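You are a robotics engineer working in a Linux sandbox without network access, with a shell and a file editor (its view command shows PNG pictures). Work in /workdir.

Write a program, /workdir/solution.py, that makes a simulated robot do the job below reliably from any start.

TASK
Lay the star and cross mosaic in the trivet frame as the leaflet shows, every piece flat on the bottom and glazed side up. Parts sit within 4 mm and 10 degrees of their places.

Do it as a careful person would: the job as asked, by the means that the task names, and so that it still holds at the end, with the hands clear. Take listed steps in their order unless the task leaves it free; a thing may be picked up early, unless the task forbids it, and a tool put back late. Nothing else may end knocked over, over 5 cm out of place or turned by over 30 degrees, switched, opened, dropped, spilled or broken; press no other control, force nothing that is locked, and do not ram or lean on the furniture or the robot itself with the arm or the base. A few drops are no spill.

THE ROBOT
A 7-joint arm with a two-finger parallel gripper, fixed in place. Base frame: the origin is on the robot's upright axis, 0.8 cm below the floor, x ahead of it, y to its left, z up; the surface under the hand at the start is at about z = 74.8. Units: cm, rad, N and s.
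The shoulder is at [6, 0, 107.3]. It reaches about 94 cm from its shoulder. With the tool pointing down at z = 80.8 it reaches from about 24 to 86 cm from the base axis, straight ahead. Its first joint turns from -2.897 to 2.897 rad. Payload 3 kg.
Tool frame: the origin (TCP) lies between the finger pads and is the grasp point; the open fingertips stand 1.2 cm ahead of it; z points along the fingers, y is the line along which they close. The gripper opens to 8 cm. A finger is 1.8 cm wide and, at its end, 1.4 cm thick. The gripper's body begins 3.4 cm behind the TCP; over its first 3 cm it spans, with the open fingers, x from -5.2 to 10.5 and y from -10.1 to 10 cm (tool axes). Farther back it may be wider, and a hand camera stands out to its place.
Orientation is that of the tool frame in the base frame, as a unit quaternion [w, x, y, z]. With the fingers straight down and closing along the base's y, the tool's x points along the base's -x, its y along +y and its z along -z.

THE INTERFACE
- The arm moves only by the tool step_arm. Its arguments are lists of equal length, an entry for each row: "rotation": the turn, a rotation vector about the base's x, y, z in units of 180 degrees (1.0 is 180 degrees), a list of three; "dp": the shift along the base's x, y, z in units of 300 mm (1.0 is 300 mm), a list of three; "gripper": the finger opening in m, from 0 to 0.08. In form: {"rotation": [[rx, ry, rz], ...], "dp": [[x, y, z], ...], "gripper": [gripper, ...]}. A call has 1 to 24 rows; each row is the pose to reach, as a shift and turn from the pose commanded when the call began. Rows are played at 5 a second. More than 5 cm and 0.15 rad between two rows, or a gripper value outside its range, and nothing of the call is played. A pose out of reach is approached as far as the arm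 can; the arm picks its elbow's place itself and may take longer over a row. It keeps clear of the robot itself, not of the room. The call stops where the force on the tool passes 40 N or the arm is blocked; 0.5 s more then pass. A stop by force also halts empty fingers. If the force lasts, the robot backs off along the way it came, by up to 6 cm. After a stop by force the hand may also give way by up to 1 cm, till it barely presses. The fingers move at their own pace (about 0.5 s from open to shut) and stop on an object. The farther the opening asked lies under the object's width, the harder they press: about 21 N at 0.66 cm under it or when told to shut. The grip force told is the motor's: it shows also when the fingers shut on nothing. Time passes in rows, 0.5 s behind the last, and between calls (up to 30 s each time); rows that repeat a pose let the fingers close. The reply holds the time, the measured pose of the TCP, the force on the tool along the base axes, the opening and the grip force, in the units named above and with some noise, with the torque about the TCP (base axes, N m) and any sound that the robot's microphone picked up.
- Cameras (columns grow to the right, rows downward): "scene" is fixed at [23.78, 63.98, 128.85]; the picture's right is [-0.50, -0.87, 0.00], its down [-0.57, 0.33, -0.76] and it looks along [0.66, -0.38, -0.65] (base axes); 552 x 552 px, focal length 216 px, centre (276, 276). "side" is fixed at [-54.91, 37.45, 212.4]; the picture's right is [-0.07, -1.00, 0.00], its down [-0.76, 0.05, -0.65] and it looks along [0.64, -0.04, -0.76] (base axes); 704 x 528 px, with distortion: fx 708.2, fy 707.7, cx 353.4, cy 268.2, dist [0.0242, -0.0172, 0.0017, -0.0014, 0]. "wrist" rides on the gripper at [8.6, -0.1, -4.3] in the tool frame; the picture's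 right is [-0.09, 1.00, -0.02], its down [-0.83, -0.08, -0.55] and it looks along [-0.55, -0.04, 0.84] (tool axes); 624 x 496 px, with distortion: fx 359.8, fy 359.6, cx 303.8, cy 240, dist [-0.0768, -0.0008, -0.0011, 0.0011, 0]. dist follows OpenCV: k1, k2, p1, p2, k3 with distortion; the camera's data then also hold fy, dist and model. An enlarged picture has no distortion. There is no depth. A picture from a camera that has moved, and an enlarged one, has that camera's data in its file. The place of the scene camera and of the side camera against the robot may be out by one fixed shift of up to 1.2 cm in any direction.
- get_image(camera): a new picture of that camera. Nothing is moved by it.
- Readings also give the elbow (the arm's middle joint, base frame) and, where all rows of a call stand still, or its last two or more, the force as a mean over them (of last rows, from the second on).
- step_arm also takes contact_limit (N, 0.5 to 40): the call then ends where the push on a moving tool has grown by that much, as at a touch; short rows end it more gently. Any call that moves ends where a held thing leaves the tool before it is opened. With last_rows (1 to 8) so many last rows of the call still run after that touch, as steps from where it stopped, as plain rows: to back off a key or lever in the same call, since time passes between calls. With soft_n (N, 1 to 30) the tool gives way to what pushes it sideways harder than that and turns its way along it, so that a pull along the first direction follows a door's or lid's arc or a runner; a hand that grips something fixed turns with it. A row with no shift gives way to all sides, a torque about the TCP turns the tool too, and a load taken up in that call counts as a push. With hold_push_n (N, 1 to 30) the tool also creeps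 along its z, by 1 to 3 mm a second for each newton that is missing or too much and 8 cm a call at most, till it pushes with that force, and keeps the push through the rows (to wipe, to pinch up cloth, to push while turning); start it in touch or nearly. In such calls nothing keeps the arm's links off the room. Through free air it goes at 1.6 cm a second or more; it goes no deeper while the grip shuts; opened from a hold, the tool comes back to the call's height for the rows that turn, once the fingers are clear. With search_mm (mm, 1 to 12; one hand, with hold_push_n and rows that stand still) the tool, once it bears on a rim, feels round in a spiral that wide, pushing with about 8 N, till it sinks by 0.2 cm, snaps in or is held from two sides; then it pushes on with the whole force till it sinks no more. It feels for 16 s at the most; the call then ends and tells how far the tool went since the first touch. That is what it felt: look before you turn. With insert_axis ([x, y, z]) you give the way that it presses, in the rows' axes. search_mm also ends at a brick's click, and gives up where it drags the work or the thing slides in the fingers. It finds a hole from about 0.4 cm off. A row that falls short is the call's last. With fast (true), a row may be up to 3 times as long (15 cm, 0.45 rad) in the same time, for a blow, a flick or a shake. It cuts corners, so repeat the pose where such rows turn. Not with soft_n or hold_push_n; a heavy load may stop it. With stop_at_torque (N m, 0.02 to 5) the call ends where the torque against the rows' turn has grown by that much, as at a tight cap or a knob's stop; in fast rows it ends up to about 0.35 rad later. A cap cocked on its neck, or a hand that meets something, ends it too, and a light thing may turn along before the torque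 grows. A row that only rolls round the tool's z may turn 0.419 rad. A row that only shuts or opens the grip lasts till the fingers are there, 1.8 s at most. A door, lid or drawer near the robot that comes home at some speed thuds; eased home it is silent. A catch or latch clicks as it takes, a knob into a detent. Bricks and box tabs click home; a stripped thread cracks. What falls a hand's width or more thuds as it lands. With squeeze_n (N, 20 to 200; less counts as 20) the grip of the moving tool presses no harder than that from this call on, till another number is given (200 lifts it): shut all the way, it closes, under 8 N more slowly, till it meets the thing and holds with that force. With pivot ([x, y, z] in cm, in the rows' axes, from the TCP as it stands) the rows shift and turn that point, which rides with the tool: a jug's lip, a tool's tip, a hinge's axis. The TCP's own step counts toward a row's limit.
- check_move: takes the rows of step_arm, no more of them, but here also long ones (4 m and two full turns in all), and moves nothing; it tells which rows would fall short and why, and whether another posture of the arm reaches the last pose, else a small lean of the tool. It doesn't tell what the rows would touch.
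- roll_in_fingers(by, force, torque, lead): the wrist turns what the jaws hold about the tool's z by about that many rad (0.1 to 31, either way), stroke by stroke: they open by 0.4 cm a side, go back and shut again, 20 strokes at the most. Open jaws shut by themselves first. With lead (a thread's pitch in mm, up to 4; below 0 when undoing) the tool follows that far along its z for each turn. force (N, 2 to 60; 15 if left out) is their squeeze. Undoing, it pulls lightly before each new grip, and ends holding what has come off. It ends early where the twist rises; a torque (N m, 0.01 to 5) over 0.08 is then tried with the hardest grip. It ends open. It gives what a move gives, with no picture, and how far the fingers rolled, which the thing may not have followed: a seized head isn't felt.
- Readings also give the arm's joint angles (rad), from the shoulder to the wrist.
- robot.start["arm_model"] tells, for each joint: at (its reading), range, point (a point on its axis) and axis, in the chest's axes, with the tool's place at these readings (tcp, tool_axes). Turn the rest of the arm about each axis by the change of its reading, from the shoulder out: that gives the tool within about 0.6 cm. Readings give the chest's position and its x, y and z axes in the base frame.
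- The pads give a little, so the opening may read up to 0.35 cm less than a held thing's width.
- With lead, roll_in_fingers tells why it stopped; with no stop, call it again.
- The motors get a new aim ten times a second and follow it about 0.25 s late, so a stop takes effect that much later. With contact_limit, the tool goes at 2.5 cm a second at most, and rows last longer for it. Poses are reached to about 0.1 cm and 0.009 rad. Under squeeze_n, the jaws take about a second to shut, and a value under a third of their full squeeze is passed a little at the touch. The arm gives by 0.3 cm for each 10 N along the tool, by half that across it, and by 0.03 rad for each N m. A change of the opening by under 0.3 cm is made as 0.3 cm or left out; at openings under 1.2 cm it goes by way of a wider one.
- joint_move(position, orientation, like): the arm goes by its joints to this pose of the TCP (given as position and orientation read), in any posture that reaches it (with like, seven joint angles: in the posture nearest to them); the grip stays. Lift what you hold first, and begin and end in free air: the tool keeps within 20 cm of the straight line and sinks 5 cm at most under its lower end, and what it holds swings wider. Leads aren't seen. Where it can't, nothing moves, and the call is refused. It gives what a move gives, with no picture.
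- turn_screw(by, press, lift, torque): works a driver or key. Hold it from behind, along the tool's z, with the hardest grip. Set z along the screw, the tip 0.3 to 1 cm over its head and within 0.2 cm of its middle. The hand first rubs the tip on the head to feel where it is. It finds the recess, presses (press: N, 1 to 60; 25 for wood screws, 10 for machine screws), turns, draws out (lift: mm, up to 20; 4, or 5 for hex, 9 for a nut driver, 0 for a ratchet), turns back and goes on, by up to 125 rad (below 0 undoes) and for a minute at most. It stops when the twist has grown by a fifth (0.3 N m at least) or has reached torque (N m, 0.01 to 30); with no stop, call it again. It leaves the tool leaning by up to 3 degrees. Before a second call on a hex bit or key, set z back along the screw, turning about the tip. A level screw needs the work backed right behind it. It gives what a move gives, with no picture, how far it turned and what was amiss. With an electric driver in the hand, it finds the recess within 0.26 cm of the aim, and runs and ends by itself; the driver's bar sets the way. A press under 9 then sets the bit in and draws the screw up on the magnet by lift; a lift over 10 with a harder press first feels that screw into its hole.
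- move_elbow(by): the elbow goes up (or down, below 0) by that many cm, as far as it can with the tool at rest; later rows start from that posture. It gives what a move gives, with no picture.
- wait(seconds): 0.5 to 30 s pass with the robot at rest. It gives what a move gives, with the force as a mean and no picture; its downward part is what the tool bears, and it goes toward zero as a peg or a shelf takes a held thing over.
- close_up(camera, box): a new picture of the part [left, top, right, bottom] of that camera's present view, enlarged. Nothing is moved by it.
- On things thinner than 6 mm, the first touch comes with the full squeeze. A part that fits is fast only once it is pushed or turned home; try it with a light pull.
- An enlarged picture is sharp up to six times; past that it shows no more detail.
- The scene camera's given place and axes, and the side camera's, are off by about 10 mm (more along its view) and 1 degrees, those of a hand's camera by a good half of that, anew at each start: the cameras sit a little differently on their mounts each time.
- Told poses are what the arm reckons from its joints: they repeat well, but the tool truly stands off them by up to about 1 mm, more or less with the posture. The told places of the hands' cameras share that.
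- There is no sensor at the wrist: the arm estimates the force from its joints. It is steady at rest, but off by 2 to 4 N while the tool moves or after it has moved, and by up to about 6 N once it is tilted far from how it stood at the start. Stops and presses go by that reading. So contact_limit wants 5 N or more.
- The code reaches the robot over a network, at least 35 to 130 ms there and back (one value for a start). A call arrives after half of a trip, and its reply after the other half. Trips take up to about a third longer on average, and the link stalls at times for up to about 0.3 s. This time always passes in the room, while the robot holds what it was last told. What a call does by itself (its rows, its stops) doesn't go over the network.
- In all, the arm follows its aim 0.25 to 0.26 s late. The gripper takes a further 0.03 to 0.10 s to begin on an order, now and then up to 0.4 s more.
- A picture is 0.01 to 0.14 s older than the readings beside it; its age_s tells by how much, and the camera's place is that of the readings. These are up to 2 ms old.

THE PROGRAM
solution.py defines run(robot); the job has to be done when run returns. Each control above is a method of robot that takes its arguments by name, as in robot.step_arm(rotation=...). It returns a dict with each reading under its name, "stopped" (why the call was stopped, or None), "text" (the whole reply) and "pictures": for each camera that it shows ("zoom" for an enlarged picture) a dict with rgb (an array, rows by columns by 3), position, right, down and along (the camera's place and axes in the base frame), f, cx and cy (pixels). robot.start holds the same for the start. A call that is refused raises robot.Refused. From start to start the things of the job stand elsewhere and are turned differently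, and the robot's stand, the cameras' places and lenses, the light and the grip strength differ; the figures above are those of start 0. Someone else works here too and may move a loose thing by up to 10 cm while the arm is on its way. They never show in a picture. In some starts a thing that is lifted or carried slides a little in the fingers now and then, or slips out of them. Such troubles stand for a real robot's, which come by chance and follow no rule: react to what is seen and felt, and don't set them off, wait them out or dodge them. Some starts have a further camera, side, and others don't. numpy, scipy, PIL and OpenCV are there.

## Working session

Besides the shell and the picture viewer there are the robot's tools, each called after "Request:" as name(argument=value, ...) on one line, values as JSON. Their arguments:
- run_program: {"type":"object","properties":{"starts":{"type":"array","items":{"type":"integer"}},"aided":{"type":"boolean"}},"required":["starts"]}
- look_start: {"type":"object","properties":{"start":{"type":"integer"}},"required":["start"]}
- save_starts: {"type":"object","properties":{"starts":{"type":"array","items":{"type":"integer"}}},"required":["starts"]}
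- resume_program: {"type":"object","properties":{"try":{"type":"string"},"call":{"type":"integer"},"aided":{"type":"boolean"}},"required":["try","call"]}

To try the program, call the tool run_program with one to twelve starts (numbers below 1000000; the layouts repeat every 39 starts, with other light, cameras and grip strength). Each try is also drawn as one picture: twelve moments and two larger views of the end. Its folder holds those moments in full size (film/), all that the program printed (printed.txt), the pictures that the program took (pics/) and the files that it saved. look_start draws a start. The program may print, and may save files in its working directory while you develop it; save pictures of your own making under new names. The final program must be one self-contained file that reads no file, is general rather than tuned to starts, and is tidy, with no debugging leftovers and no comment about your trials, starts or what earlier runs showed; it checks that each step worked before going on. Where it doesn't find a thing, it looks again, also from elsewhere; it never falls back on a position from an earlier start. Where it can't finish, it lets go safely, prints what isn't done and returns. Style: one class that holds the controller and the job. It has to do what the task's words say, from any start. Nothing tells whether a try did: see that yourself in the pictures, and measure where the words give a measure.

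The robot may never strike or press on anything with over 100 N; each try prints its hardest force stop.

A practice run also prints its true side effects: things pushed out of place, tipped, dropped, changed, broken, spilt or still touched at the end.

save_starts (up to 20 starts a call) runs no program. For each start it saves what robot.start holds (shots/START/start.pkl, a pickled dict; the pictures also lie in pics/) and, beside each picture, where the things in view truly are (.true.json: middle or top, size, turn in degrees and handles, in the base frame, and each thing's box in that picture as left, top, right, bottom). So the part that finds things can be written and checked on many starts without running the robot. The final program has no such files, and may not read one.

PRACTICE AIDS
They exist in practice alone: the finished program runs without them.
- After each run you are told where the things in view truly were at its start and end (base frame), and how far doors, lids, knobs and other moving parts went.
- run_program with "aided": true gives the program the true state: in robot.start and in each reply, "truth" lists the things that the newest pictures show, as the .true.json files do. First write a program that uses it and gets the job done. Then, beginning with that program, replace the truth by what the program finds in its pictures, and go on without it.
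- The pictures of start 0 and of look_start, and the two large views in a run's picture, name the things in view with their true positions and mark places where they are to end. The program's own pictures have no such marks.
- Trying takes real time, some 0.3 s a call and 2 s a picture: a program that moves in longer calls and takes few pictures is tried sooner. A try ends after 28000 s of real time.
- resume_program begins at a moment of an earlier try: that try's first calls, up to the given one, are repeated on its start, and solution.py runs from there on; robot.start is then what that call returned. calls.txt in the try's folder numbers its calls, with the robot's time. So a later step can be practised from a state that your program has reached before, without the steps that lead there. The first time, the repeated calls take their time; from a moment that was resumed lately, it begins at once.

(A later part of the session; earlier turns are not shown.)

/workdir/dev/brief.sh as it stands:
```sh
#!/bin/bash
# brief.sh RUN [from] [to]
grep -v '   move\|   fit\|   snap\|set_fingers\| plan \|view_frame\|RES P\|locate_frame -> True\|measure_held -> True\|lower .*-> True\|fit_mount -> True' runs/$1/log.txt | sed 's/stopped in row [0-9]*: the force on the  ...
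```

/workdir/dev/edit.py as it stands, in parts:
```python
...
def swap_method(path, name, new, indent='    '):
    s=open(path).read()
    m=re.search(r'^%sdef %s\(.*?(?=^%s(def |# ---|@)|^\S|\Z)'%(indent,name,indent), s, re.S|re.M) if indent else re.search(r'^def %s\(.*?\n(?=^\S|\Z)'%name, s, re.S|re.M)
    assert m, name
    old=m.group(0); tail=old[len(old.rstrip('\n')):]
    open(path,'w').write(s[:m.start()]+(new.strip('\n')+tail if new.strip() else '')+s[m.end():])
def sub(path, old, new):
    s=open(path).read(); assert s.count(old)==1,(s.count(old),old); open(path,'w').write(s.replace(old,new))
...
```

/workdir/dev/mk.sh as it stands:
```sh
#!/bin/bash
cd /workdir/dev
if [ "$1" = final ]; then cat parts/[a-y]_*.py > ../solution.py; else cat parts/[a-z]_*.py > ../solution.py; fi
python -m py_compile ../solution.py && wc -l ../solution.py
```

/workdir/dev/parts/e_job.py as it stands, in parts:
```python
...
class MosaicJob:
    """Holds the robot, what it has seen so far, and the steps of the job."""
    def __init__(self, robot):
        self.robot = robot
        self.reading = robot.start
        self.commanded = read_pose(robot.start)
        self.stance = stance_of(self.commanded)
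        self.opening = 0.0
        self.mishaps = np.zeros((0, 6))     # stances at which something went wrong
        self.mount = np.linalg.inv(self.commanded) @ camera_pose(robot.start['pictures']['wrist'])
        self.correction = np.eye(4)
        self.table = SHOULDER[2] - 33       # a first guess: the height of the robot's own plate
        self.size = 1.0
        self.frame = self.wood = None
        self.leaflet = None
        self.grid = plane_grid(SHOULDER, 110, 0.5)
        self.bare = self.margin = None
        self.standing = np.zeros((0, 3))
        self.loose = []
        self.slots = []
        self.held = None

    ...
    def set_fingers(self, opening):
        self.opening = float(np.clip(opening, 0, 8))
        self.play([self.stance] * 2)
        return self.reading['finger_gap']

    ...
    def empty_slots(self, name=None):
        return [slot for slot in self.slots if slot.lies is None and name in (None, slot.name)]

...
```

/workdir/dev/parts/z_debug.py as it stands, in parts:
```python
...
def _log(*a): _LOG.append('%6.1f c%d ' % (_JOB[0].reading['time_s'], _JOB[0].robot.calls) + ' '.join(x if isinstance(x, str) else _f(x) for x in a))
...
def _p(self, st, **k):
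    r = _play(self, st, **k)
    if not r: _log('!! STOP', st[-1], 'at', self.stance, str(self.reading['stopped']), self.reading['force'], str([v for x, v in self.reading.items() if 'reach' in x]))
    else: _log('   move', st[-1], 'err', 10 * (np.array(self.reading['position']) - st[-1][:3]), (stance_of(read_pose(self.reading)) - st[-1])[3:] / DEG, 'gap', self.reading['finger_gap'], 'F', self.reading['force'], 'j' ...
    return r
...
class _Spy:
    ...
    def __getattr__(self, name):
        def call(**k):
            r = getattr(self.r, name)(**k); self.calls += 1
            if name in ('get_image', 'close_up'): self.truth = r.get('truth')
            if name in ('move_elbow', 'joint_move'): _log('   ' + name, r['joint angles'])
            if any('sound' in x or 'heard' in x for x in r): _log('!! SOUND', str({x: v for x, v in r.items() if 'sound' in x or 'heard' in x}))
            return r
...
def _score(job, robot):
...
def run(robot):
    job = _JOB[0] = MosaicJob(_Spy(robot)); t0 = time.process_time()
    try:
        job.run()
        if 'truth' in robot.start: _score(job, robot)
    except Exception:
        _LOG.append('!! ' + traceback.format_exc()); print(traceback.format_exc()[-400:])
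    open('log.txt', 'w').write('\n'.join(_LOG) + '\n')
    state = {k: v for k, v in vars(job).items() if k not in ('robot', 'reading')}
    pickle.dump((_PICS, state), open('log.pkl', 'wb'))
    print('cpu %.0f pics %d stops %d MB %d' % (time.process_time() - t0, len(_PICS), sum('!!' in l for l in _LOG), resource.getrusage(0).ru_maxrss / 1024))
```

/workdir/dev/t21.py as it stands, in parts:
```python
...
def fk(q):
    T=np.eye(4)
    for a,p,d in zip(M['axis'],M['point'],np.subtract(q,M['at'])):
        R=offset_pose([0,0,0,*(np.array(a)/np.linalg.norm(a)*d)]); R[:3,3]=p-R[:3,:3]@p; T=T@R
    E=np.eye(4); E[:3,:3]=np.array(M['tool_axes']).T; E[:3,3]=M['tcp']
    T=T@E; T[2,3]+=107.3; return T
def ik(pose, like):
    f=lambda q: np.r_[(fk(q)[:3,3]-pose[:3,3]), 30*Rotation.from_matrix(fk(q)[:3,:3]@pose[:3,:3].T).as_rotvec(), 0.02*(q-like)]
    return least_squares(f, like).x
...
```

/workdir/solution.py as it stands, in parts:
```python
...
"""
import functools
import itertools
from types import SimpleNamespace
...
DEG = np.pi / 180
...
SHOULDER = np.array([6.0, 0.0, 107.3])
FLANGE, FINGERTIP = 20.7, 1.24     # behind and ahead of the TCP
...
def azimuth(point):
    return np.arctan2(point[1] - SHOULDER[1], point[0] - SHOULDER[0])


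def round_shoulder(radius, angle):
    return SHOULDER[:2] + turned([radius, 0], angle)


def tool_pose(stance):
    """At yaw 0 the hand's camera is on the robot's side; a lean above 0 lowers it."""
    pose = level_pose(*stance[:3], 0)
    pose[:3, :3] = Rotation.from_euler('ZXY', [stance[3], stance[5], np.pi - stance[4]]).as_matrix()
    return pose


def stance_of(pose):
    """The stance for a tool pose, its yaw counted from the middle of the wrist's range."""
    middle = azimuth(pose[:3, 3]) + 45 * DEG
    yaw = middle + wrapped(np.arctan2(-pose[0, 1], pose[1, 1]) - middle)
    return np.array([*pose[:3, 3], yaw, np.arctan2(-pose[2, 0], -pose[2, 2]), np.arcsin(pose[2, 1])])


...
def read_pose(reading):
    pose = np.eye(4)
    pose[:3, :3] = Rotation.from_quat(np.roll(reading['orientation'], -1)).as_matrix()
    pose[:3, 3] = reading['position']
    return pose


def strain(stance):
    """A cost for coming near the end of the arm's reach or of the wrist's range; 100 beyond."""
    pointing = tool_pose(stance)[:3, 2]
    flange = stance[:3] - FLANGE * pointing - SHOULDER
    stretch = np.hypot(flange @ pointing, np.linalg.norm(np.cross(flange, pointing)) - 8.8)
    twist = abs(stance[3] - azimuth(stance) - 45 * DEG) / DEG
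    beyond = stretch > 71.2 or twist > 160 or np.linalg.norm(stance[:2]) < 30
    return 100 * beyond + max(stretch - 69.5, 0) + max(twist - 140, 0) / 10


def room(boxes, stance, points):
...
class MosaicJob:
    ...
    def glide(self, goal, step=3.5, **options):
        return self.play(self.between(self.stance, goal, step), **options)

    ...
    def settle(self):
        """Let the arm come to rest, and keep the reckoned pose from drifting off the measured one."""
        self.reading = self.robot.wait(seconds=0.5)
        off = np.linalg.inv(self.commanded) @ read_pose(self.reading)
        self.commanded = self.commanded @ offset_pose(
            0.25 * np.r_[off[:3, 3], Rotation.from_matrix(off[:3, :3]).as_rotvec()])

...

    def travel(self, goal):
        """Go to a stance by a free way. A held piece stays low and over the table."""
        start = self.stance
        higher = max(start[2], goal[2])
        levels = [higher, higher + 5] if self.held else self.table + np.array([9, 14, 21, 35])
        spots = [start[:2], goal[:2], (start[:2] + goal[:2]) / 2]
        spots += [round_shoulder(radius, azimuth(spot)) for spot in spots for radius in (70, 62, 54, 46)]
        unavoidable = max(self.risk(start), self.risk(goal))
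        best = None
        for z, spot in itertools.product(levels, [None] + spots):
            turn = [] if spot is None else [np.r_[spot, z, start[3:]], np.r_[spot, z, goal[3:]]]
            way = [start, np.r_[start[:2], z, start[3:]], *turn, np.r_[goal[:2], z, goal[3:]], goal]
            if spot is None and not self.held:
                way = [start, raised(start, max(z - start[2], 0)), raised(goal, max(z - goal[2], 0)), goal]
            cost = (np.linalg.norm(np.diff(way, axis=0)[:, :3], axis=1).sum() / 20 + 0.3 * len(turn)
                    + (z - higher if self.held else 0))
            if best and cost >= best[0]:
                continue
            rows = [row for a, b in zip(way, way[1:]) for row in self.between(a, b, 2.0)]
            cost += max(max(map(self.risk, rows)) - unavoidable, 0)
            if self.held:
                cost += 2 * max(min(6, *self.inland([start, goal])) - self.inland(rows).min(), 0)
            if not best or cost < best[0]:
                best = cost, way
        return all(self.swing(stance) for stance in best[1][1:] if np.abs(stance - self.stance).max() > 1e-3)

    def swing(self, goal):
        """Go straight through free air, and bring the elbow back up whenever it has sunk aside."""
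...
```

```bash
cd /workdir && grep -n 'passed its limit' runs/0*/log.txt | cut -c1-260; cat dev/edit.py; cat dev/flow.sh; cat runs/022_start54/printed.txt | head
```

```text
runs/016_start1/log.txt:602: 601.1 c415 !! STOP S(65.49 34.59 78.09 y64.8 l1.3 r13.5) at S(65.58 34.61 78.22 y65.1 l1.4 r13.5) stopped in row 1: the force on the tool passed its limit at 40 N (the readings are from after the stop); the commanded pose is now th
runs/022_start54/log.txt:32:  40.1 c23 !! STOP S(64.59 35.85 75.55 y71.5 l0.0 r0.0) at S(64.63 35.80 76.32 y71.4 l0.1 r-0.1) stopped in row 19: the force on the tool passed its limit at 40 N (the readings are from after the stop); the commanded pose is now the
import re
def swap_method(path, name, new, indent='    '):
    s=open(path).read()
    m=re.search(r'^%sdef %s\(.*?(?=^%s(def |# ---|@)|^\S|\Z)'%(indent,name,indent), s, re.S|re.M) if indent else re.search(r'^def %s\(.*?\n(?=^\S|\Z)'%name, s, re.S|re.M)
    assert m, name
    old=m.group(0); tail=old[len(old.rstrip('\n')):]
    open(path,'w').write(s[:m.start()]+(new.strip('\n')+tail if new.strip() else '')+s[m.end():])
def sub(path, old, new):
    s=open(path).read(); assert s.count(old)==1,(s.count(old),old); open(path,'w').write(s.replace(old,new))
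J='/workdir/dev/parts/e_job.py'; Z='/workdir/dev/parts/z_debug.py'; C='/workdir/dev/parts/c_things.py'; B='/workdir/dev/parts/b_vision.py'; D='/workdir/dev/parts/d_hand.py'; A='/workdir/dev/parts/a_geometry.py'
#!/bin/bash
for d in runs/$1_start*; do r=$(basename $d); echo -n "== $r "; W=400 dev/brief.sh $r | sed -n '/ survey /,$p' | awk '{ if ($3=="!!") { if ($4=="INJECT") printf "\n  %s INJECT %s %s: ", $1,$5,$NF; else printf "%s ", ($0 ~ /left the tool/ ? "SLIPOUT" : "stop") } else if ($3=="take"||$3=="lay"||$3=="lower") printf "%s%s ", $3, ($0 ~ /-> True/ ? "" : "-F"); else if ($3=="survey") printf "survey%s ", $6; else if ($3!="notice_tumbled" && $3!="resting_place" && $3!="SCORE" && $3!="note_mishap") printf "%s ", $3 }' | sed 's/take lay /. /g; s/review look_for/RL/g; s/roomier_place slide/SHOVE/g'; echo; done
All pieces lie flat, at most 1.5 mm off their places.
worst mm/dz/deg [2.2 0.5 1. ]
cpu 27 pics 124 stops 1 MB 211
```

```bash
cd /workdir && mkdir -p dev/old/v6 && cp dev/parts/* dev/old/v6/ && python - <<'E'
exec(open('dev/edit.py').read())
swap_method(D,'strain','''
def strain(stance):
    """A cost for coming near either end of the arm's reach or of the wrist's range; 100 beyond."""
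    pointing = tool_pose(stance)[:3, 2]
    flange = stance[:3] - FLANGE * pointing - SHOULDER
    stretch = np.hypot(flange @ pointing, np.linalg.norm(np.cross(flange, pointing)) - 8.8)
    twist = abs(stance[3] - azimuth(stance) - 45 * DEG) / DEG
    beyond = not 18 < stretch < 71.2 or twist > 160 or np.linalg.norm(stance[:2]) < 26
    return 100 * beyond + max(stretch - 69.5, 0) + max(30 - stretch, 0) ** 2 / 12 + max(twist - 140, 0) / 10
''',indent='')
sub(J,'''    def travel(self, goal):
        """Go to a stance by a free way. A held piece stays low and over the table."""
        start = self.stance''','''    def way_to(self, goal):
        """The stances of a free way to a goal. A held piece stays low and over the table."""
        start = self.stance''')
sub(J,'''        return all(self.swing(stance) for stance in best[1][1:] if np.abs(stance - self.stance).max() > 1e-3)
''','''        return [stance for last, stance in itertools.pairwise(best[1]) if np.abs(stance - last).max() > 1e-3]

    def travel(self, goal):
        """Go to a stance through free air. False if the arm didn't get there."""
        if not self.held:
            self.right_wrist()
        return (all(map(self.swing, self.way_to(goal)))
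                or self.right_wrist() and all(map(self.swing, self.way_to(goal))))

    def right_wrist(self):
        """Go back to the arm's usual posture by its joints. False if the wrist had not flipped over."""
        if abs(self.reading['joint angles'][4]) < 2.1 or self.reading['stopped']:
            return False
        angle, yaw = azimuth(self.stance), self.stance[3]
        pose = tool_pose(np.r_[round_shoulder(48, angle), self.stance[2] + 10, yaw, 0, 0])
        try:
            self.robot.joint_move(position=pose[:3, 3].tolist(), like=[angle, 0, 0, 2.4, 0, 0.7, angle - yaw],
                                  orientation=np.roll(Rotation.from_matrix(pose[:3, :3]).as_quat(), 1).tolist())
        except self.robot.Refused:
            return False
        self.commanded, self.stance = pose, stance_of(pose)
        self.settle()
        return True
''')
sub(J,'''for a, b in zip(way, way[1:]) for row''','''for a, b in itertools.pairwise(way) for row''')
sub(Z,"self.reading['joint angles'][:3]","self.reading['joint angles']")
sub(Z,"""            r = getattr(self.r, name)(**k); self.calls += 1
""","""            try: r = getattr(self.r, name)(**k); self.calls += 1
            except self.Refused as e: _log('!! REFUSED', name, str(e)); raise
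""")
E
python --version; dev/mk.sh; python - <<'E'
import sys; sys.path.insert(0,'/workdir')
from solution import *
for r in (24,26,28,30,32,34,36,40):
    print(r,[round(strain(np.r_[6+r,0,z,y*DEG,l*DEG,0]),1) for z,y,l in ((76,0,0),(83,0,0),(76,0,-20),(83,0,-20),(76,180,10),(83,180,10))])
E
```

```text
Python 3.13.15
1604 ../solution.py
24 [np.float64(11.0), np.float64(117.2), np.float64(2.6), np.float64(4.2), np.float64(6.6), np.float64(9.9)]
26 [np.float64(8.0), np.float64(112.9), np.float64(1.1), np.float64(2.2), np.float64(4.2), np.float64(6.7)]
28 [np.float64(5.4), np.float64(9.1), np.float64(0.3), np.float64(0.8), np.float64(2.3), np.float64(4.0)]
30 [np.float64(3.3), np.float64(6.0), np.float64(0.0), np.float64(0.1), np.float64(0.9), np.float64(2.0)]
32 [np.float64(1.7), np.float64(3.5), np.float64(0.0), np.float64(0.0), np.float64(0.2), np.float64(0.7)]
34 [np.float64(0.6), np.float64(1.7), np.float64(0.0), np.float64(0.0), np.float64(0.0), np.float64(0.1)]
36 [np.float64(0.1), np.float64(0.5), np.float64(0.0), np.float64(0.0), np.float64(0.0), np.float64(0.0)]
40 [np.float64(0.0), np.float64(0.0), np.float64(0.0), np.float64(0.0), np.float64(0.0), np.float64(0.0)]
```

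```bash
cd /workdir && grep -c right_wrist dev/parts/e_job.py && cat dev/parts/[a-e]_*.py > solution.py && cat >> solution.py <<'E'


def run(robot):
    np.set_printoptions(precision=2, suppress=True, linewidth=250)
    if 'wrist' not in robot.start.get('pictures', {}):
        robot.start['pictures'] = robot.get_image(camera='wrist')['pictures']
    job = MosaicJob(robot)
    job.table = 74.33
    job.margin = np.full(job.grid.shape[:2], 20, np.float32)
    if 0.3 < robot.start['finger_gap'] < 1: job.held = SimpleNamespace()
    def S(*a): return np.r_[a[:3], np.array(a[3:]) * DEG]
    def rep(tag):
        r = job.reading
        print(tag, job.stance[:3], job.stance[3:] / DEG, np.array(r['position']), np.array(r['joint angles']), r['finger_gap'], r['stopped'], [v for k, v in r.items() if 'reach' in k])
    rep('start')
    for g in (S(43.19, 31.01, 79.36, 166.7, 0, 0), S(59, 26.6, 79.36, 175, 0, 0)):
        print(job.travel(g)); rep('travel')
E
```

```text
3
```

Request:
resume_program(try="022_start49", call=151, aided=true)

```text
start 49: the program ran to its end; ended at 213 s after 11 calls; force stops 0; side effects: trivet corner0 is still touched; picture: runs/024_start49/film.png
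truly, at the start (base frame, cm): trivet frame middle [45.2, 34.4, 75.1], turned -43.0 degrees; corner piece middle [39.5, 19.3, 74.9], turned -164.0 degrees; edge piece middle [16.9, 49.5, 74.9], turned 133.0 degrees; star piece middle [7.1, 54.2, 74.9], turned -54.0 degrees; corner piece middle [51.2, 3.9, 74.9], turned 106.0 degrees; edge piece middle [47.9, 16.5, 74.9], turned -151.0 degrees; star piece middle [31.7, 40.7, 74.9], turned -147.0 degrees; corner piece middle [33.2, 71.7, 74.9], turned 25.0 degrees; edge piece middle [24.2, 43.6, 74.9], turned 152.0 degrees; star piece middle [77.0, 22.2, 74.9], turned 28.0 degrees; corner piece middle [40.9, 11.6, 74.9], turned 117.0 degrees; edge piece middle [61.9, 15.6, 74.9], turned 38.0 degrees; star piece middle [27.5, 57.7, 74.9], turned -97.0 degrees; cross piece middle [61.5, 41.8, 74.9], turned 120.0 degrees
truly, at the end (base frame, cm): trivet frame middle [45.2, 34.4, 75.1], turned -43.0 degrees; corner piece middle [40.2, 27.3, 78.2], turned 177.0 degrees; edge piece middle [16.9, 49.5, 74.9], turned 133.0 degrees; star piece middle [7.1, 54.2, 74.9], turned -54.0 degrees; corner piece middle [51.2, 3.9, 74.9], turned 106.0 degrees; edge piece middle [47.9, 16.5, 74.9], turned -151.0 degrees; star piece middle [31.7, 40.7, 74.9], turned -147.0 degrees; corner piece middle [41.0, 36.7, 75.7], turned -43.0 degrees; edge piece middle [24.2, 43.6, 74.9], turned 152.0 degrees; star piece middle [77.0, 22.2, 74.9], turned 28.0 degrees; corner piece middle [47.6, 30.3, 75.7], turned 48.0 degrees; edge piece middle [61.9, 15.6, 74.9], turned 38.0 degrees; star piece middle [27.5, 57.7, 74.9], turned -97.0 degrees; cross piece middle [61.5, 41.8, 74.9], turned 120.0 degrees; leaflet middle [67.4, 57.6, 88.3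], turned -47.0 degrees
start [30.08 22.66 79.32] [201.09  -0.15  -0.2 ] [30.08 22.66 79.32] [-1.86 -0.48  2.44  2.44 -2.35 -0.44 -0.47] 0.57 None []
False
travel [39.19 28.46 79.3 ] [177.25   0.    -0.11] [39.19 28.46 79.3 ] [-2.22 -0.64  2.85  1.97 -2.82 -0.57  0.46] 0.57 None ['row 1 (row 1: joint 3, 5, 6 at its end (1 is at the shoulder); short by 1.5 cm and 0.052 rad)']
False
travel [39.75 28.31 79.38] [176.56  -0.1   -0.58] [39.75 28.31 79.38] [-2.24 -0.64  2.85  1.97 -2.81 -0.57  0.45] 0.57 None ['row 1 (row 1: joint 3, 5, 6 at its end (1 is at the shoulder); short by 1.6 cm and 0.0 rad)']
```

```bash
cd /workdir && cat dev/parts/[a-e]_*.py > solution.py && cat >> solution.py <<'E'


def run(robot):
    np.set_printoptions(precision=2, suppress=True, linewidth=250)
    if 'wrist' not in robot.start.get('pictures', {}):
        robot.start['pictures'] = robot.get_image(camera='wrist')['pictures']
    job = MosaicJob(robot)
    job.table = 74.33
    job.margin = np.full(job.grid.shape[:2], 20, np.float32)
    if 0.3 < robot.start['finger_gap'] < 1: job.held = SimpleNamespace()
    def S(*a): return np.r_[a[:3], np.array(a[3:]) * DEG]
    def rep(tag):
        r = job.reading
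        print(tag, np.array(r['position']), np.array(r['joint angles']), r['finger_gap'], r['stopped'], [v for k, v in r.items() if 'reach' in k])
    job.swing(S(43.19, 31.01, 79.36, 166.7, 0, 0)); rep('stuck')
    angle, yaw = azimuth(job.stance), job.stance[3]
    for r, up, y in ((48, 10, yaw), (48, 20, yaw), (56, 10, yaw), (60, 15, yaw), (40, 10, yaw), (48, 10, angle + 0.8), (56, 20, angle + 0.8)):
        pose = tool_pose(np.r_[round_shoulder(r, angle), job.stance[2] + up, y, 0, 0])
        try:
            job.reading = robot.joint_move(position=pose[:3, 3].tolist(), like=[angle, 0, 0, 2.4, 0, 0.7, angle - y],
                                  orientation=np.roll(Rotation.from_matrix(pose[:3, :3]).as_quat(), 1).tolist())
            rep(f'done {r} {up} {y}'); print(job.reading['text'][:300]); break
        except robot.Refused as e:
            print(r, up, round(y, 2), e)
E
```

```text
(no output)
```

Request:
resume_program(try="022_start49", call=151, aided=true)

```text
start 49: the program ran to its end; ended at 209 s after 11 calls; force stops 0; side effects: trivet corner0 is still touched; picture: runs/025_start49/film.png
truly, at the start (base frame, cm): trivet frame middle [45.2, 34.4, 75.1], turned -43.0 degrees; corner piece middle [39.5, 19.3, 74.9], turned -164.0 degrees; edge piece middle [16.9, 49.5, 74.9], turned 133.0 degrees; star piece middle [7.1, 54.2, 74.9], turned -54.0 degrees; corner piece middle [51.2, 3.9, 74.9], turned 106.0 degrees; edge piece middle [47.9, 16.5, 74.9], turned -151.0 degrees; star piece middle [31.7, 40.7, 74.9], turned -147.0 degrees; corner piece middle [33.2, 71.7, 74.9], turned 25.0 degrees; edge piece middle [24.2, 43.6, 74.9], turned 152.0 degrees; star piece middle [77.0, 22.2, 74.9], turned 28.0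 degrees; corner piece middle [40.9, 11.6, 74.9], turned 117.0 degrees; edge piece middle [61.9, 15.6, 74.9], turned 38.0 degrees; star piece middle [27.5, 57.7, 74.9], turned -97.0 degrees; cross piece middle [61.5, 41.8, 74.9], turned 120.0 degrees
truly, at the end (base frame, cm): trivet frame middle [45.2, 34.4, 75.1], turned -43.0 degrees; corner piece middle [39.7, 27.4, 78.1], turned 177.0 degrees; edge piece middle [16.9, 49.5, 74.9], turned 133.0 degrees; star piece middle [7.1, 54.2, 74.9], turned -54.0 degrees; corner piece middle [51.2, 3.9, 74.9], turned 106.0 degrees; edge piece middle [47.9, 16.5, 74.9], turned -151.0 degrees; star piece middle [31.7, 40.7, 74.9], turned -147.0 degrees; corner piece middle [41.0, 36.7, 75.7], turned -43.0 degrees; edge piece middle [24.2, 43.6, 74.9], turned 152.0 degrees; star piece middle [77.0, 22.2, 74.9], turned 28.0 degrees; corner piece middle [47.6, 30.3, 75.7], turned 48.0 degrees; edge piece middle [61.9, 15.6, 74.9], turned 38.0 degrees; star piece middle [27.5, 57.7, 74.9], turned -97.0 degrees; cross piece middle [61.5, 41.8, 74.9], turned 120.0 degrees; leaflet middle [67.4, 57.6, 88.3], turned -47.0 degrees
stuck [39.2  28.44 79.27] [-2.23 -0.64  2.86  1.97 -2.82 -0.58  0.46] 0.57 None ['row 1 (row 1: joint 3, 5, 6 at its end (1 is at the shoulder); short by 1.5 cm and 0.052 rad)']
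48 10 3.09 it found no way there; nothing moved
48 20 3.09 it found no way there; nothing moved
56 10 3.09 it found no way there; nothing moved
60 15 3.09 it found no way there; nothing moved
40 10 3.09 it found no way there; nothing moved
48 10 1.51 it found no way there; nothing moved
56 20 1.51 it found no way there; nothing moved
```

```bash
cd /workdir && cat > dev/t22.py <<'E'
import sys; sys.path.insert(0,'/workdir/dev')
from t21 import *
for q in ([0.28,-0.52,0.05,3.04,-2.23,0.01,-0.85],[-1.,-0.79,1.75,2.36,-2.85,-0.57,1.29],[-2.10,-0.52,2.33,2.14,-2.87,-0.57,1.16],[-1.86,-0.48,2.44,2.44,-2.35,-0.44,-0.47],[-2.22,-0.64,2.85,1.97,-2.81,-0.57,0.45],[-1.37,0.20,1.36,2.48,-2.43,-0.04,-1.08]):
    s=stance_of(fk(q)); a=azimuth(s); print('from',s[:3],s[3:]/DEG)
    out=[]
    for r,up in ((36,5),(36,10),(40,10),(48,10),(48,25),(60,15),(70,15),(70,30)):
        g=np.r_[round_shoulder(r,a),s[2]+up,s[3],0,0]
        q2=ik(tool_pose(g),np.array([a,0,0,2.3,0,0.8,a-s[3]]))
        P=np.array([fk(np.array(q)+(q2-q)*t)[:3,3] for t in np.linspace(0,1,40)])
        L=np.linspace(P[0],P[-1],100)
        out.append((r,up,int(np.linalg.norm(P[:,None]-L,axis=2).min(axis=1).max())))
    print('   ',out)
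E
python dev/t22.py
```

```text
from [30.84 15.09 92.26] [195.41 -35.98  -0.28]
    [(36, 5, 5), (36, 10, 7), (40, 10, 6), (48, 10, 6), (48, 25, 11), (60, 15, 9), (70, 15, 12), (70, 30, 16)]
from [36.05 19.66 90.82] [140.82 -35.51  -1.06]
    [(36, 5, 21), (36, 10, 20), (40, 10, 20), (48, 10, 20), (48, 25, 17), (60, 15, 23), (70, 15, 30), (70, 30, 27)]
from [46.35  9.59 86.22] [118.84 -13.34  -1.55]
    [(36, 5, 21), (36, 10, 20), (40, 10, 19), (48, 10, 20), (48, 25, 17), (60, 15, 23), (70, 15, 31), (70, 30, 27)]
from [30.17 22.69 79.47] [201.09  -0.11  -0.34]
    [(36, 5, 16), (36, 10, 14), (40, 10, 14), (48, 10, 15), (48, 25, 11), (60, 15, 18), (70, 15, 27), (70, 30, 21)]
from [39.22 28.77 79.23] [177.4   -0.15  -0.44]
    [(36, 5, 26), (36, 10, 24), (40, 10, 24), (48, 10, 27), (48, 25, 20), (60, 15, 31), (70, 15, 42), (70, 30, 34)]
from [50.58  8.64 92.78] [197.45 -35.87  -0.26]
    [(36, 5, 6), (36, 10, 9), (40, 10, 9), (48, 10, 9), (48, 25, 15), (60, 15, 10), (70, 15, 13), (70, 30, 23)]
```

```bash
cd /workdir && python - <<'E'
exec(open('dev/edit.py').read())
swap_method(J,'right_wrist','''
    def right_wrist(self):
        """Go back to the arm's usual posture by its joints. False if the wrist had not flipped over."""
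        if abs(self.reading['joint angles'][4]) < 2.1 or self.reading['stopped']:
            return False
        angle, yaw = azimuth(self.stance), self.stance[3]
        for up in (10, 22, 34):
            pose = tool_pose(np.r_[round_shoulder(42, angle), self.stance[2] + up, yaw, 0, 0])
            with contextlib.suppress(self.robot.Refused):
                self.robot.joint_move(position=pose[:3, 3].tolist(), like=[angle, 0, 0, 2.4, 0, 0.7, angle - yaw],
                                      orientation=np.roll(Rotation.from_matrix(pose[:3, :3]).as_quat(), 1).tolist())
                self.commanded, self.stance = pose, stance_of(pose)
                self.settle()
                return True
        return False
''')
sub(A,'import functools\n','import contextlib\nimport functools\n')
E
cat dev/parts/[a-e]_*.py > solution.py && cat > dev/x_flip.py <<'E'


def run(robot):
    np.set_printoptions(precision=2, suppress=True, linewidth=250)
    if 'wrist' not in robot.start.get('pictures', {}):
        robot.start['pictures'] = robot.get_image(camera='wrist')['pictures']
    job = MosaicJob(robot)
    job.table = 74.33
    job.margin = np.full(job.grid.shape[:2], 20, np.float32)
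    if 0.3 < robot.start['finger_gap'] < 1: job.held = SimpleNamespace()
    def S(*a): return np.r_[a[:3], np.array(a[3:]) * DEG]
    def rep(tag):
        r = job.reading
        print(tag, job.stance[:3], job.stance[3:] / DEG, np.array(r['position']), stance_of(read_pose(r))[3:] / DEG, np.array(r['joint angles']), r['finger_gap'], r['stopped'], [v for k, v in r.items() if 'reach' in k])
    rep('start')
    for g in (S(43.19, 31.01, 79.36, 166.7, 0, 0), S(59, 26.6, 79.36, 175, 0, 0)):
        print(job.travel(g)); job.reading = robot.wait(seconds=0.5); rep('travel')
E
cat dev/x_flip.py >> solution.py
```

```text
(no output)
```

Request:
resume_program(try="022_start49", call=151, aided=true)

```text
start 49: the program ran to its end; ended at 215 s after 17 calls; force stops 0; side effects: trivet corner0 is still touched; picture: runs/026_start49/film.png
truly, at the start (base frame, cm): trivet frame middle [45.2, 34.4, 75.1], turned -43.0 degrees; corner piece middle [39.5, 19.3, 74.9], turned -164.0 degrees; edge piece middle [16.9, 49.5, 74.9], turned 133.0 degrees; star piece middle [7.1, 54.2, 74.9], turned -54.0 degrees; corner piece middle [51.2, 3.9, 74.9], turned 106.0 degrees; edge piece middle [47.9, 16.5, 74.9], turned -151.0 degrees; star piece middle [31.7, 40.7, 74.9], turned -147.0 degrees; corner piece middle [33.2, 71.7, 74.9], turned 25.0 degrees; edge piece middle [24.2, 43.6, 74.9], turned 152.0 degrees; star piece middle [77.0, 22.2, 74.9], turned 28.0 degrees; corner piece middle [40.9, 11.6, 74.9], turned 117.0 degrees; edge piece middle [61.9, 15.6, 74.9], turned 38.0 degrees; star piece middle [27.5, 57.7, 74.9], turned -97.0 degrees; cross piece middle [61.5, 41.8, 74.9], turned 120.0 degrees
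truly, at the end (base frame, cm): trivet frame middle [45.2, 34.4, 75.1], turned -43.0 degrees; corner piece middle [40.2, 27.3, 78.1], turned 177.0 degrees; edge piece middle [16.9, 49.5, 74.9], turned 133.0 degrees; star piece middle [7.1, 54.2, 74.9], turned -54.0 degrees; corner piece middle [51.2, 3.9, 74.9], turned 106.0 degrees; edge piece middle [47.9, 16.5, 74.9], turned -151.0 degrees; star piece middle [31.7, 40.7, 74.9], turned -147.0 degrees; corner piece middle [41.0, 36.7, 75.7], turned -43.0 degrees; edge piece middle [24.2, 43.6, 74.9], turned 152.0 degrees; star piece middle [77.0, 22.2, 74.9], turned 28.0 degrees; corner piece middle [47.6, 30.3, 75.7], turned 48.0 degrees; edge piece middle [61.9, 15.6, 74.9], turned 38.0 degrees; star piece middle [27.5, 57.7, 74.9], turned -97.0 degrees; cross piece middle [61.5, 41.8, 74.9], turned 120.0 degrees; leaflet middle [67.4, 57.6, 88.3], turned -47.0 degrees
start [30.08 22.66 79.32] [201.09  -0.15  -0.2 ] [30.08 22.66 79.32] [201.09  -0.15  -0.2 ] [-1.86 -0.48  2.44  2.44 -2.35 -0.44 -0.47] 0.57 None []
False
travel [39.2  28.46 79.29] [177.14   0.    -0.11] [39.2  28.47 79.3 ] [177.14   0.    -0.11] [-2.22 -0.64  2.85  1.97 -2.82 -0.57  0.46] 0.57 None []
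False
travel [39.78 28.29 79.35] [176.56  -0.1   -0.58] [39.77 28.31 79.34] [176.68  -0.1   -0.58] [-2.24 -0.64  2.85  1.97 -2.81 -0.57  0.45] 0.57 None []
```

```bash
cd /workdir && cat dev/parts/[a-e]_*.py > solution.py && cat >> solution.py <<'E'


def run(robot):
    np.set_printoptions(precision=2, suppress=True, linewidth=250)
    if 'wrist' not in robot.start.get('pictures', {}):
        robot.start['pictures'] = robot.get_image(camera='wrist')['pictures']
    job = MosaicJob(robot)
    job.table = 74.33
    def S(*a): return np.r_[a[:3], np.array(a[3:]) * DEG]
    def rep(tag):
        r = job.reading
        print(tag, r['time_s'], np.array(r['position']), np.array(r['joint angles']), r['finger_gap'], r['stopped'], [v[:60] for k, v in r.items() if 'reach' in k])
    def attempt():
        angle, yaw = azimuth(job.stance), job.stance[3]
        for r, up, y in ((42, 10, yaw), (42, 22, yaw), (42, 34, yaw), (50, 45, yaw), (42, 22, angle + 0.8)):
            pose = tool_pose(np.r_[round_shoulder(r, angle), job.stance[2] + up, y, 0, 0])
            try:
                job.reading = robot.joint_move(position=pose[:3, 3].tolist(), like=[angle, 0, 0, 2.4, 0, 0.7, angle - y],
                                      orientation=np.roll(Rotation.from_matrix(pose[:3, :3]).as_quat(), 1).tolist())
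                rep(f'done {r} {up} {y:.2f}')
                job.commanded, job.stance = pose, stance_of(pose)
                return True
            except robot.Refused as e:
                print('  ', r, up, round(y, 2), e)
    first = job.stance.copy()
    rep('mild')
    if attempt():
        job.glide(S(38.79, 20.2, 83.33, 196, 0, 0)); rep('a'); job.glide(first); rep('b')
        job.glide(S(38.17, 21.74, 90.26, 117.8, -36, 0)); rep('stuck1')
        if attempt():
            job.glide(S(38.79, 20.2, 83.33, 196, 0, 0)); job.glide(first)
            job.swing(S(38.17, 21.74, 90.26, 117.8, -36, 0)); job.swing(S(52, 4.6, 83.3, 107, 0, 0)); rep('stuck2')
            attempt()
E
```

```text
(no output)
```

Request:
resume_program(try="022_start49", call=124, aided=true)

```text
start 49: the program ran to its end; ended at 206 s after 14 calls; force stops 0; side effects: none; picture: runs/027_start49/film.png
truly, at the start (base frame, cm): trivet frame middle [45.2, 34.4, 75.1], turned -43.0 degrees; corner piece middle [39.5, 19.3, 74.9], turned -164.0 degrees; edge piece middle [16.9, 49.5, 74.9], turned 133.0 degrees; star piece middle [7.1, 54.2, 74.9], turned -54.0 degrees; corner piece middle [51.2, 3.9, 74.9], turned 106.0 degrees; edge piece middle [47.9, 16.5, 74.9], turned -151.0 degrees; star piece middle [31.7, 40.7, 74.9], turned -147.0 degrees; corner piece middle [33.2, 71.7, 74.9], turned 25.0 degrees; edge piece middle [24.2, 43.6, 74.9], turned 152.0 degrees; star piece middle [77.0, 22.2, 74.9], turned 28.0 degrees; corner piece middle [40.9, 11.6, 74.9], turned 117.0 degrees; edge piece middle [61.9, 15.6, 74.9], turned 38.0 degrees; star piece middle [27.5, 57.7, 74.9], turned -97.0 degrees; cross piece middle [61.5, 41.8, 74.9], turned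 120.0 degrees
truly, at the end (base frame, cm): trivet frame middle [45.2, 34.4, 75.1], turned -43.0 degrees; corner piece middle [30.9, 22.0, 74.9], turned -159.0 degrees; edge piece middle [16.9, 49.5, 74.9], turned 133.0 degrees; star piece middle [7.1, 54.2, 74.9], turned -54.0 degrees; corner piece middle [51.2, 3.9, 74.9], turned 106.0 degrees; edge piece middle [47.9, 16.5, 74.9], turned -151.0 degrees; star piece middle [31.7, 40.7, 74.9], turned -147.0 degrees; corner piece middle [41.0, 36.7, 75.7], turned -43.0 degrees; edge piece middle [24.2, 43.6, 74.9], turned 152.0 degrees; star piece middle [77.0, 22.2, 74.9], turned 28.0 degrees; corner piece middle [47.6, 30.3, 75.7], turned 48.0 degrees; edge piece middle [61.9, 15.6, 74.9], turned 38.0 degrees; star piece middle [27.5, 57.7, 74.9], turned -97.0 degrees; cross piece middle [61.5, 41.8, 74.9], turned 120.0 degrees
mild 172.5 [30.89 15.24 92.27] [ 0.28 -0.52  0.05  3.04 -2.23  0.01 -0.85] 0.0 None []
done 42 10 3.42 176.4 [ 41.83  21.98 102.19] [ 0.58 -0.32 -0.02  2.55 -0.01  0.91 -2.86] 0.0 None []
a 178.4 [38.8  20.19 83.3 ] [ 0.58  0.07 -0.02  2.77 -0.    0.3  -2.87] 0.0 None []
b 180.5 [30.87 15.31 92.26] [ 0.29 -0.52  0.06  3.03 -2.25  0.01 -0.83] 0.0 None []
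stuck1 182.9 [32.76 16.91 91.75] [-0.45 -0.65  1.07  2.82 -2.32 -0.22 -0.04] 0.0 None ["row 4 (row 4: the arm would meet the robot's body; short by "]
done 42 10 3.08 187.1 [ 41.51  22.5  101.75] [ 0.57 -0.31 -0.    2.56 -0.    0.9  -2.51] 0.0 None []
stuck2 200.2 [47.02  9.05 85.95] [-2.21 -0.5   2.41  2.12 -2.85 -0.57  1.13] 0.0 None ['row 2 (row 2: joint 5, 6 at its end (1 is at the shoulder); ']
done 42 10 2.05 205.5 [47.03  9.11 95.95] [ 0.33 -0.21 -0.12  2.62 -0.04  0.73 -1.8 ] 0.0 None []
```

```bash
cd /workdir && python - <<'E'
exec(open('dev/edit.py').read())
swap_method(J,'travel','''
    def travel(self, goal):
        """Go to a stance through free air. False if the arm didn't get there."""
        if abs(self.reading['joint angles'][4]) > 2.1:
            self.right_wrist()
        return all(map(self.swing, self.way_to(goal)))
''')
swap_method(J,'right_wrist','''
    def right_wrist(self):
        """Undo a flip of the wrist: go up, by the joints, into the arm's usual posture."""
        angle, yaw = azimuth(self.stance), self.stance[3]
        for up in (10, 22):
            pose = tool_pose(np.r_[round_shoulder(42, angle), self.stance[2] + up, yaw, 0, 0])
            with contextlib.suppress(self.robot.Refused):
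                self.robot.joint_move(position=pose[:3, 3].tolist(), like=[angle, 0, 0, 2.4, 0, 0.7, angle - yaw],
                                      orientation=np.roll(Rotation.from_matrix(pose[:3, :3]).as_quat(), 1).tolist())
                self.commanded, self.stance = pose, stance_of(pose)
                self.settle()
                return
''')
sub(Z,"        if 'truth' in robot.start: _score(job, robot)","        if 'truth' in robot.start and not job.empty_slots(): _score(job, robot)")
E
dev/mk.sh; dev/flow.sh 022 | cut -c1-330
```

```text
1601 ../solution.py
== 022_start48 survey13 . take-F look_for . . . slide . . . . . . . take SLIPOUT lay-F RL . . review 
== 022_start49 survey13 . . take-F stop stop look_for stop stop take-F stop stop stop stop look_for take stop stop lay-F stop stop stop stop stop stop stop stop stop (most line in  line [t  index  
== 022_start50 survey13 . . . . . . . . . . . . . review 
== 022_start51 survey13 take-F look_for . stop slide . slide . stop slide . . . . . . . . . . review 
== 022_start52 survey13 take-F locate_frame look_for . . stop slide . stop slide slide . . . . . . . . . . review 
== 022_start53 survey13 . . stop slide slide . . take stop lay . . . . . . . . review 
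== 022_start54 survey13 . . slide . . . . . . . . . . . review 
== 022_start55 survey13 . stop slide slide . . . . . . . take SLIPOUT lay-F look_for take-F look_for . . . . . review 
== 022_start56 survey13 . slide . slide . . . . . . . . . take put_down look_for . . review 
== 022_start57 survey13 . slide . . take stop put_down look_for . slide . . take put_down look_for . SHOVE look_for . . . . . . review slide review slide review 
== 022_start58 survey13 . slide . . slide . slide . . . take put_down look_for take SLIPOUT lay-F RL take measure_held lay-F measure_held stop put_down RL . take SLIPOUT lay-F RL . SLIPOUT take-F look_for . . . . review 
== 022_start59 survey13 . slide take-F look_for . . . . . . . . . . . . review 
```

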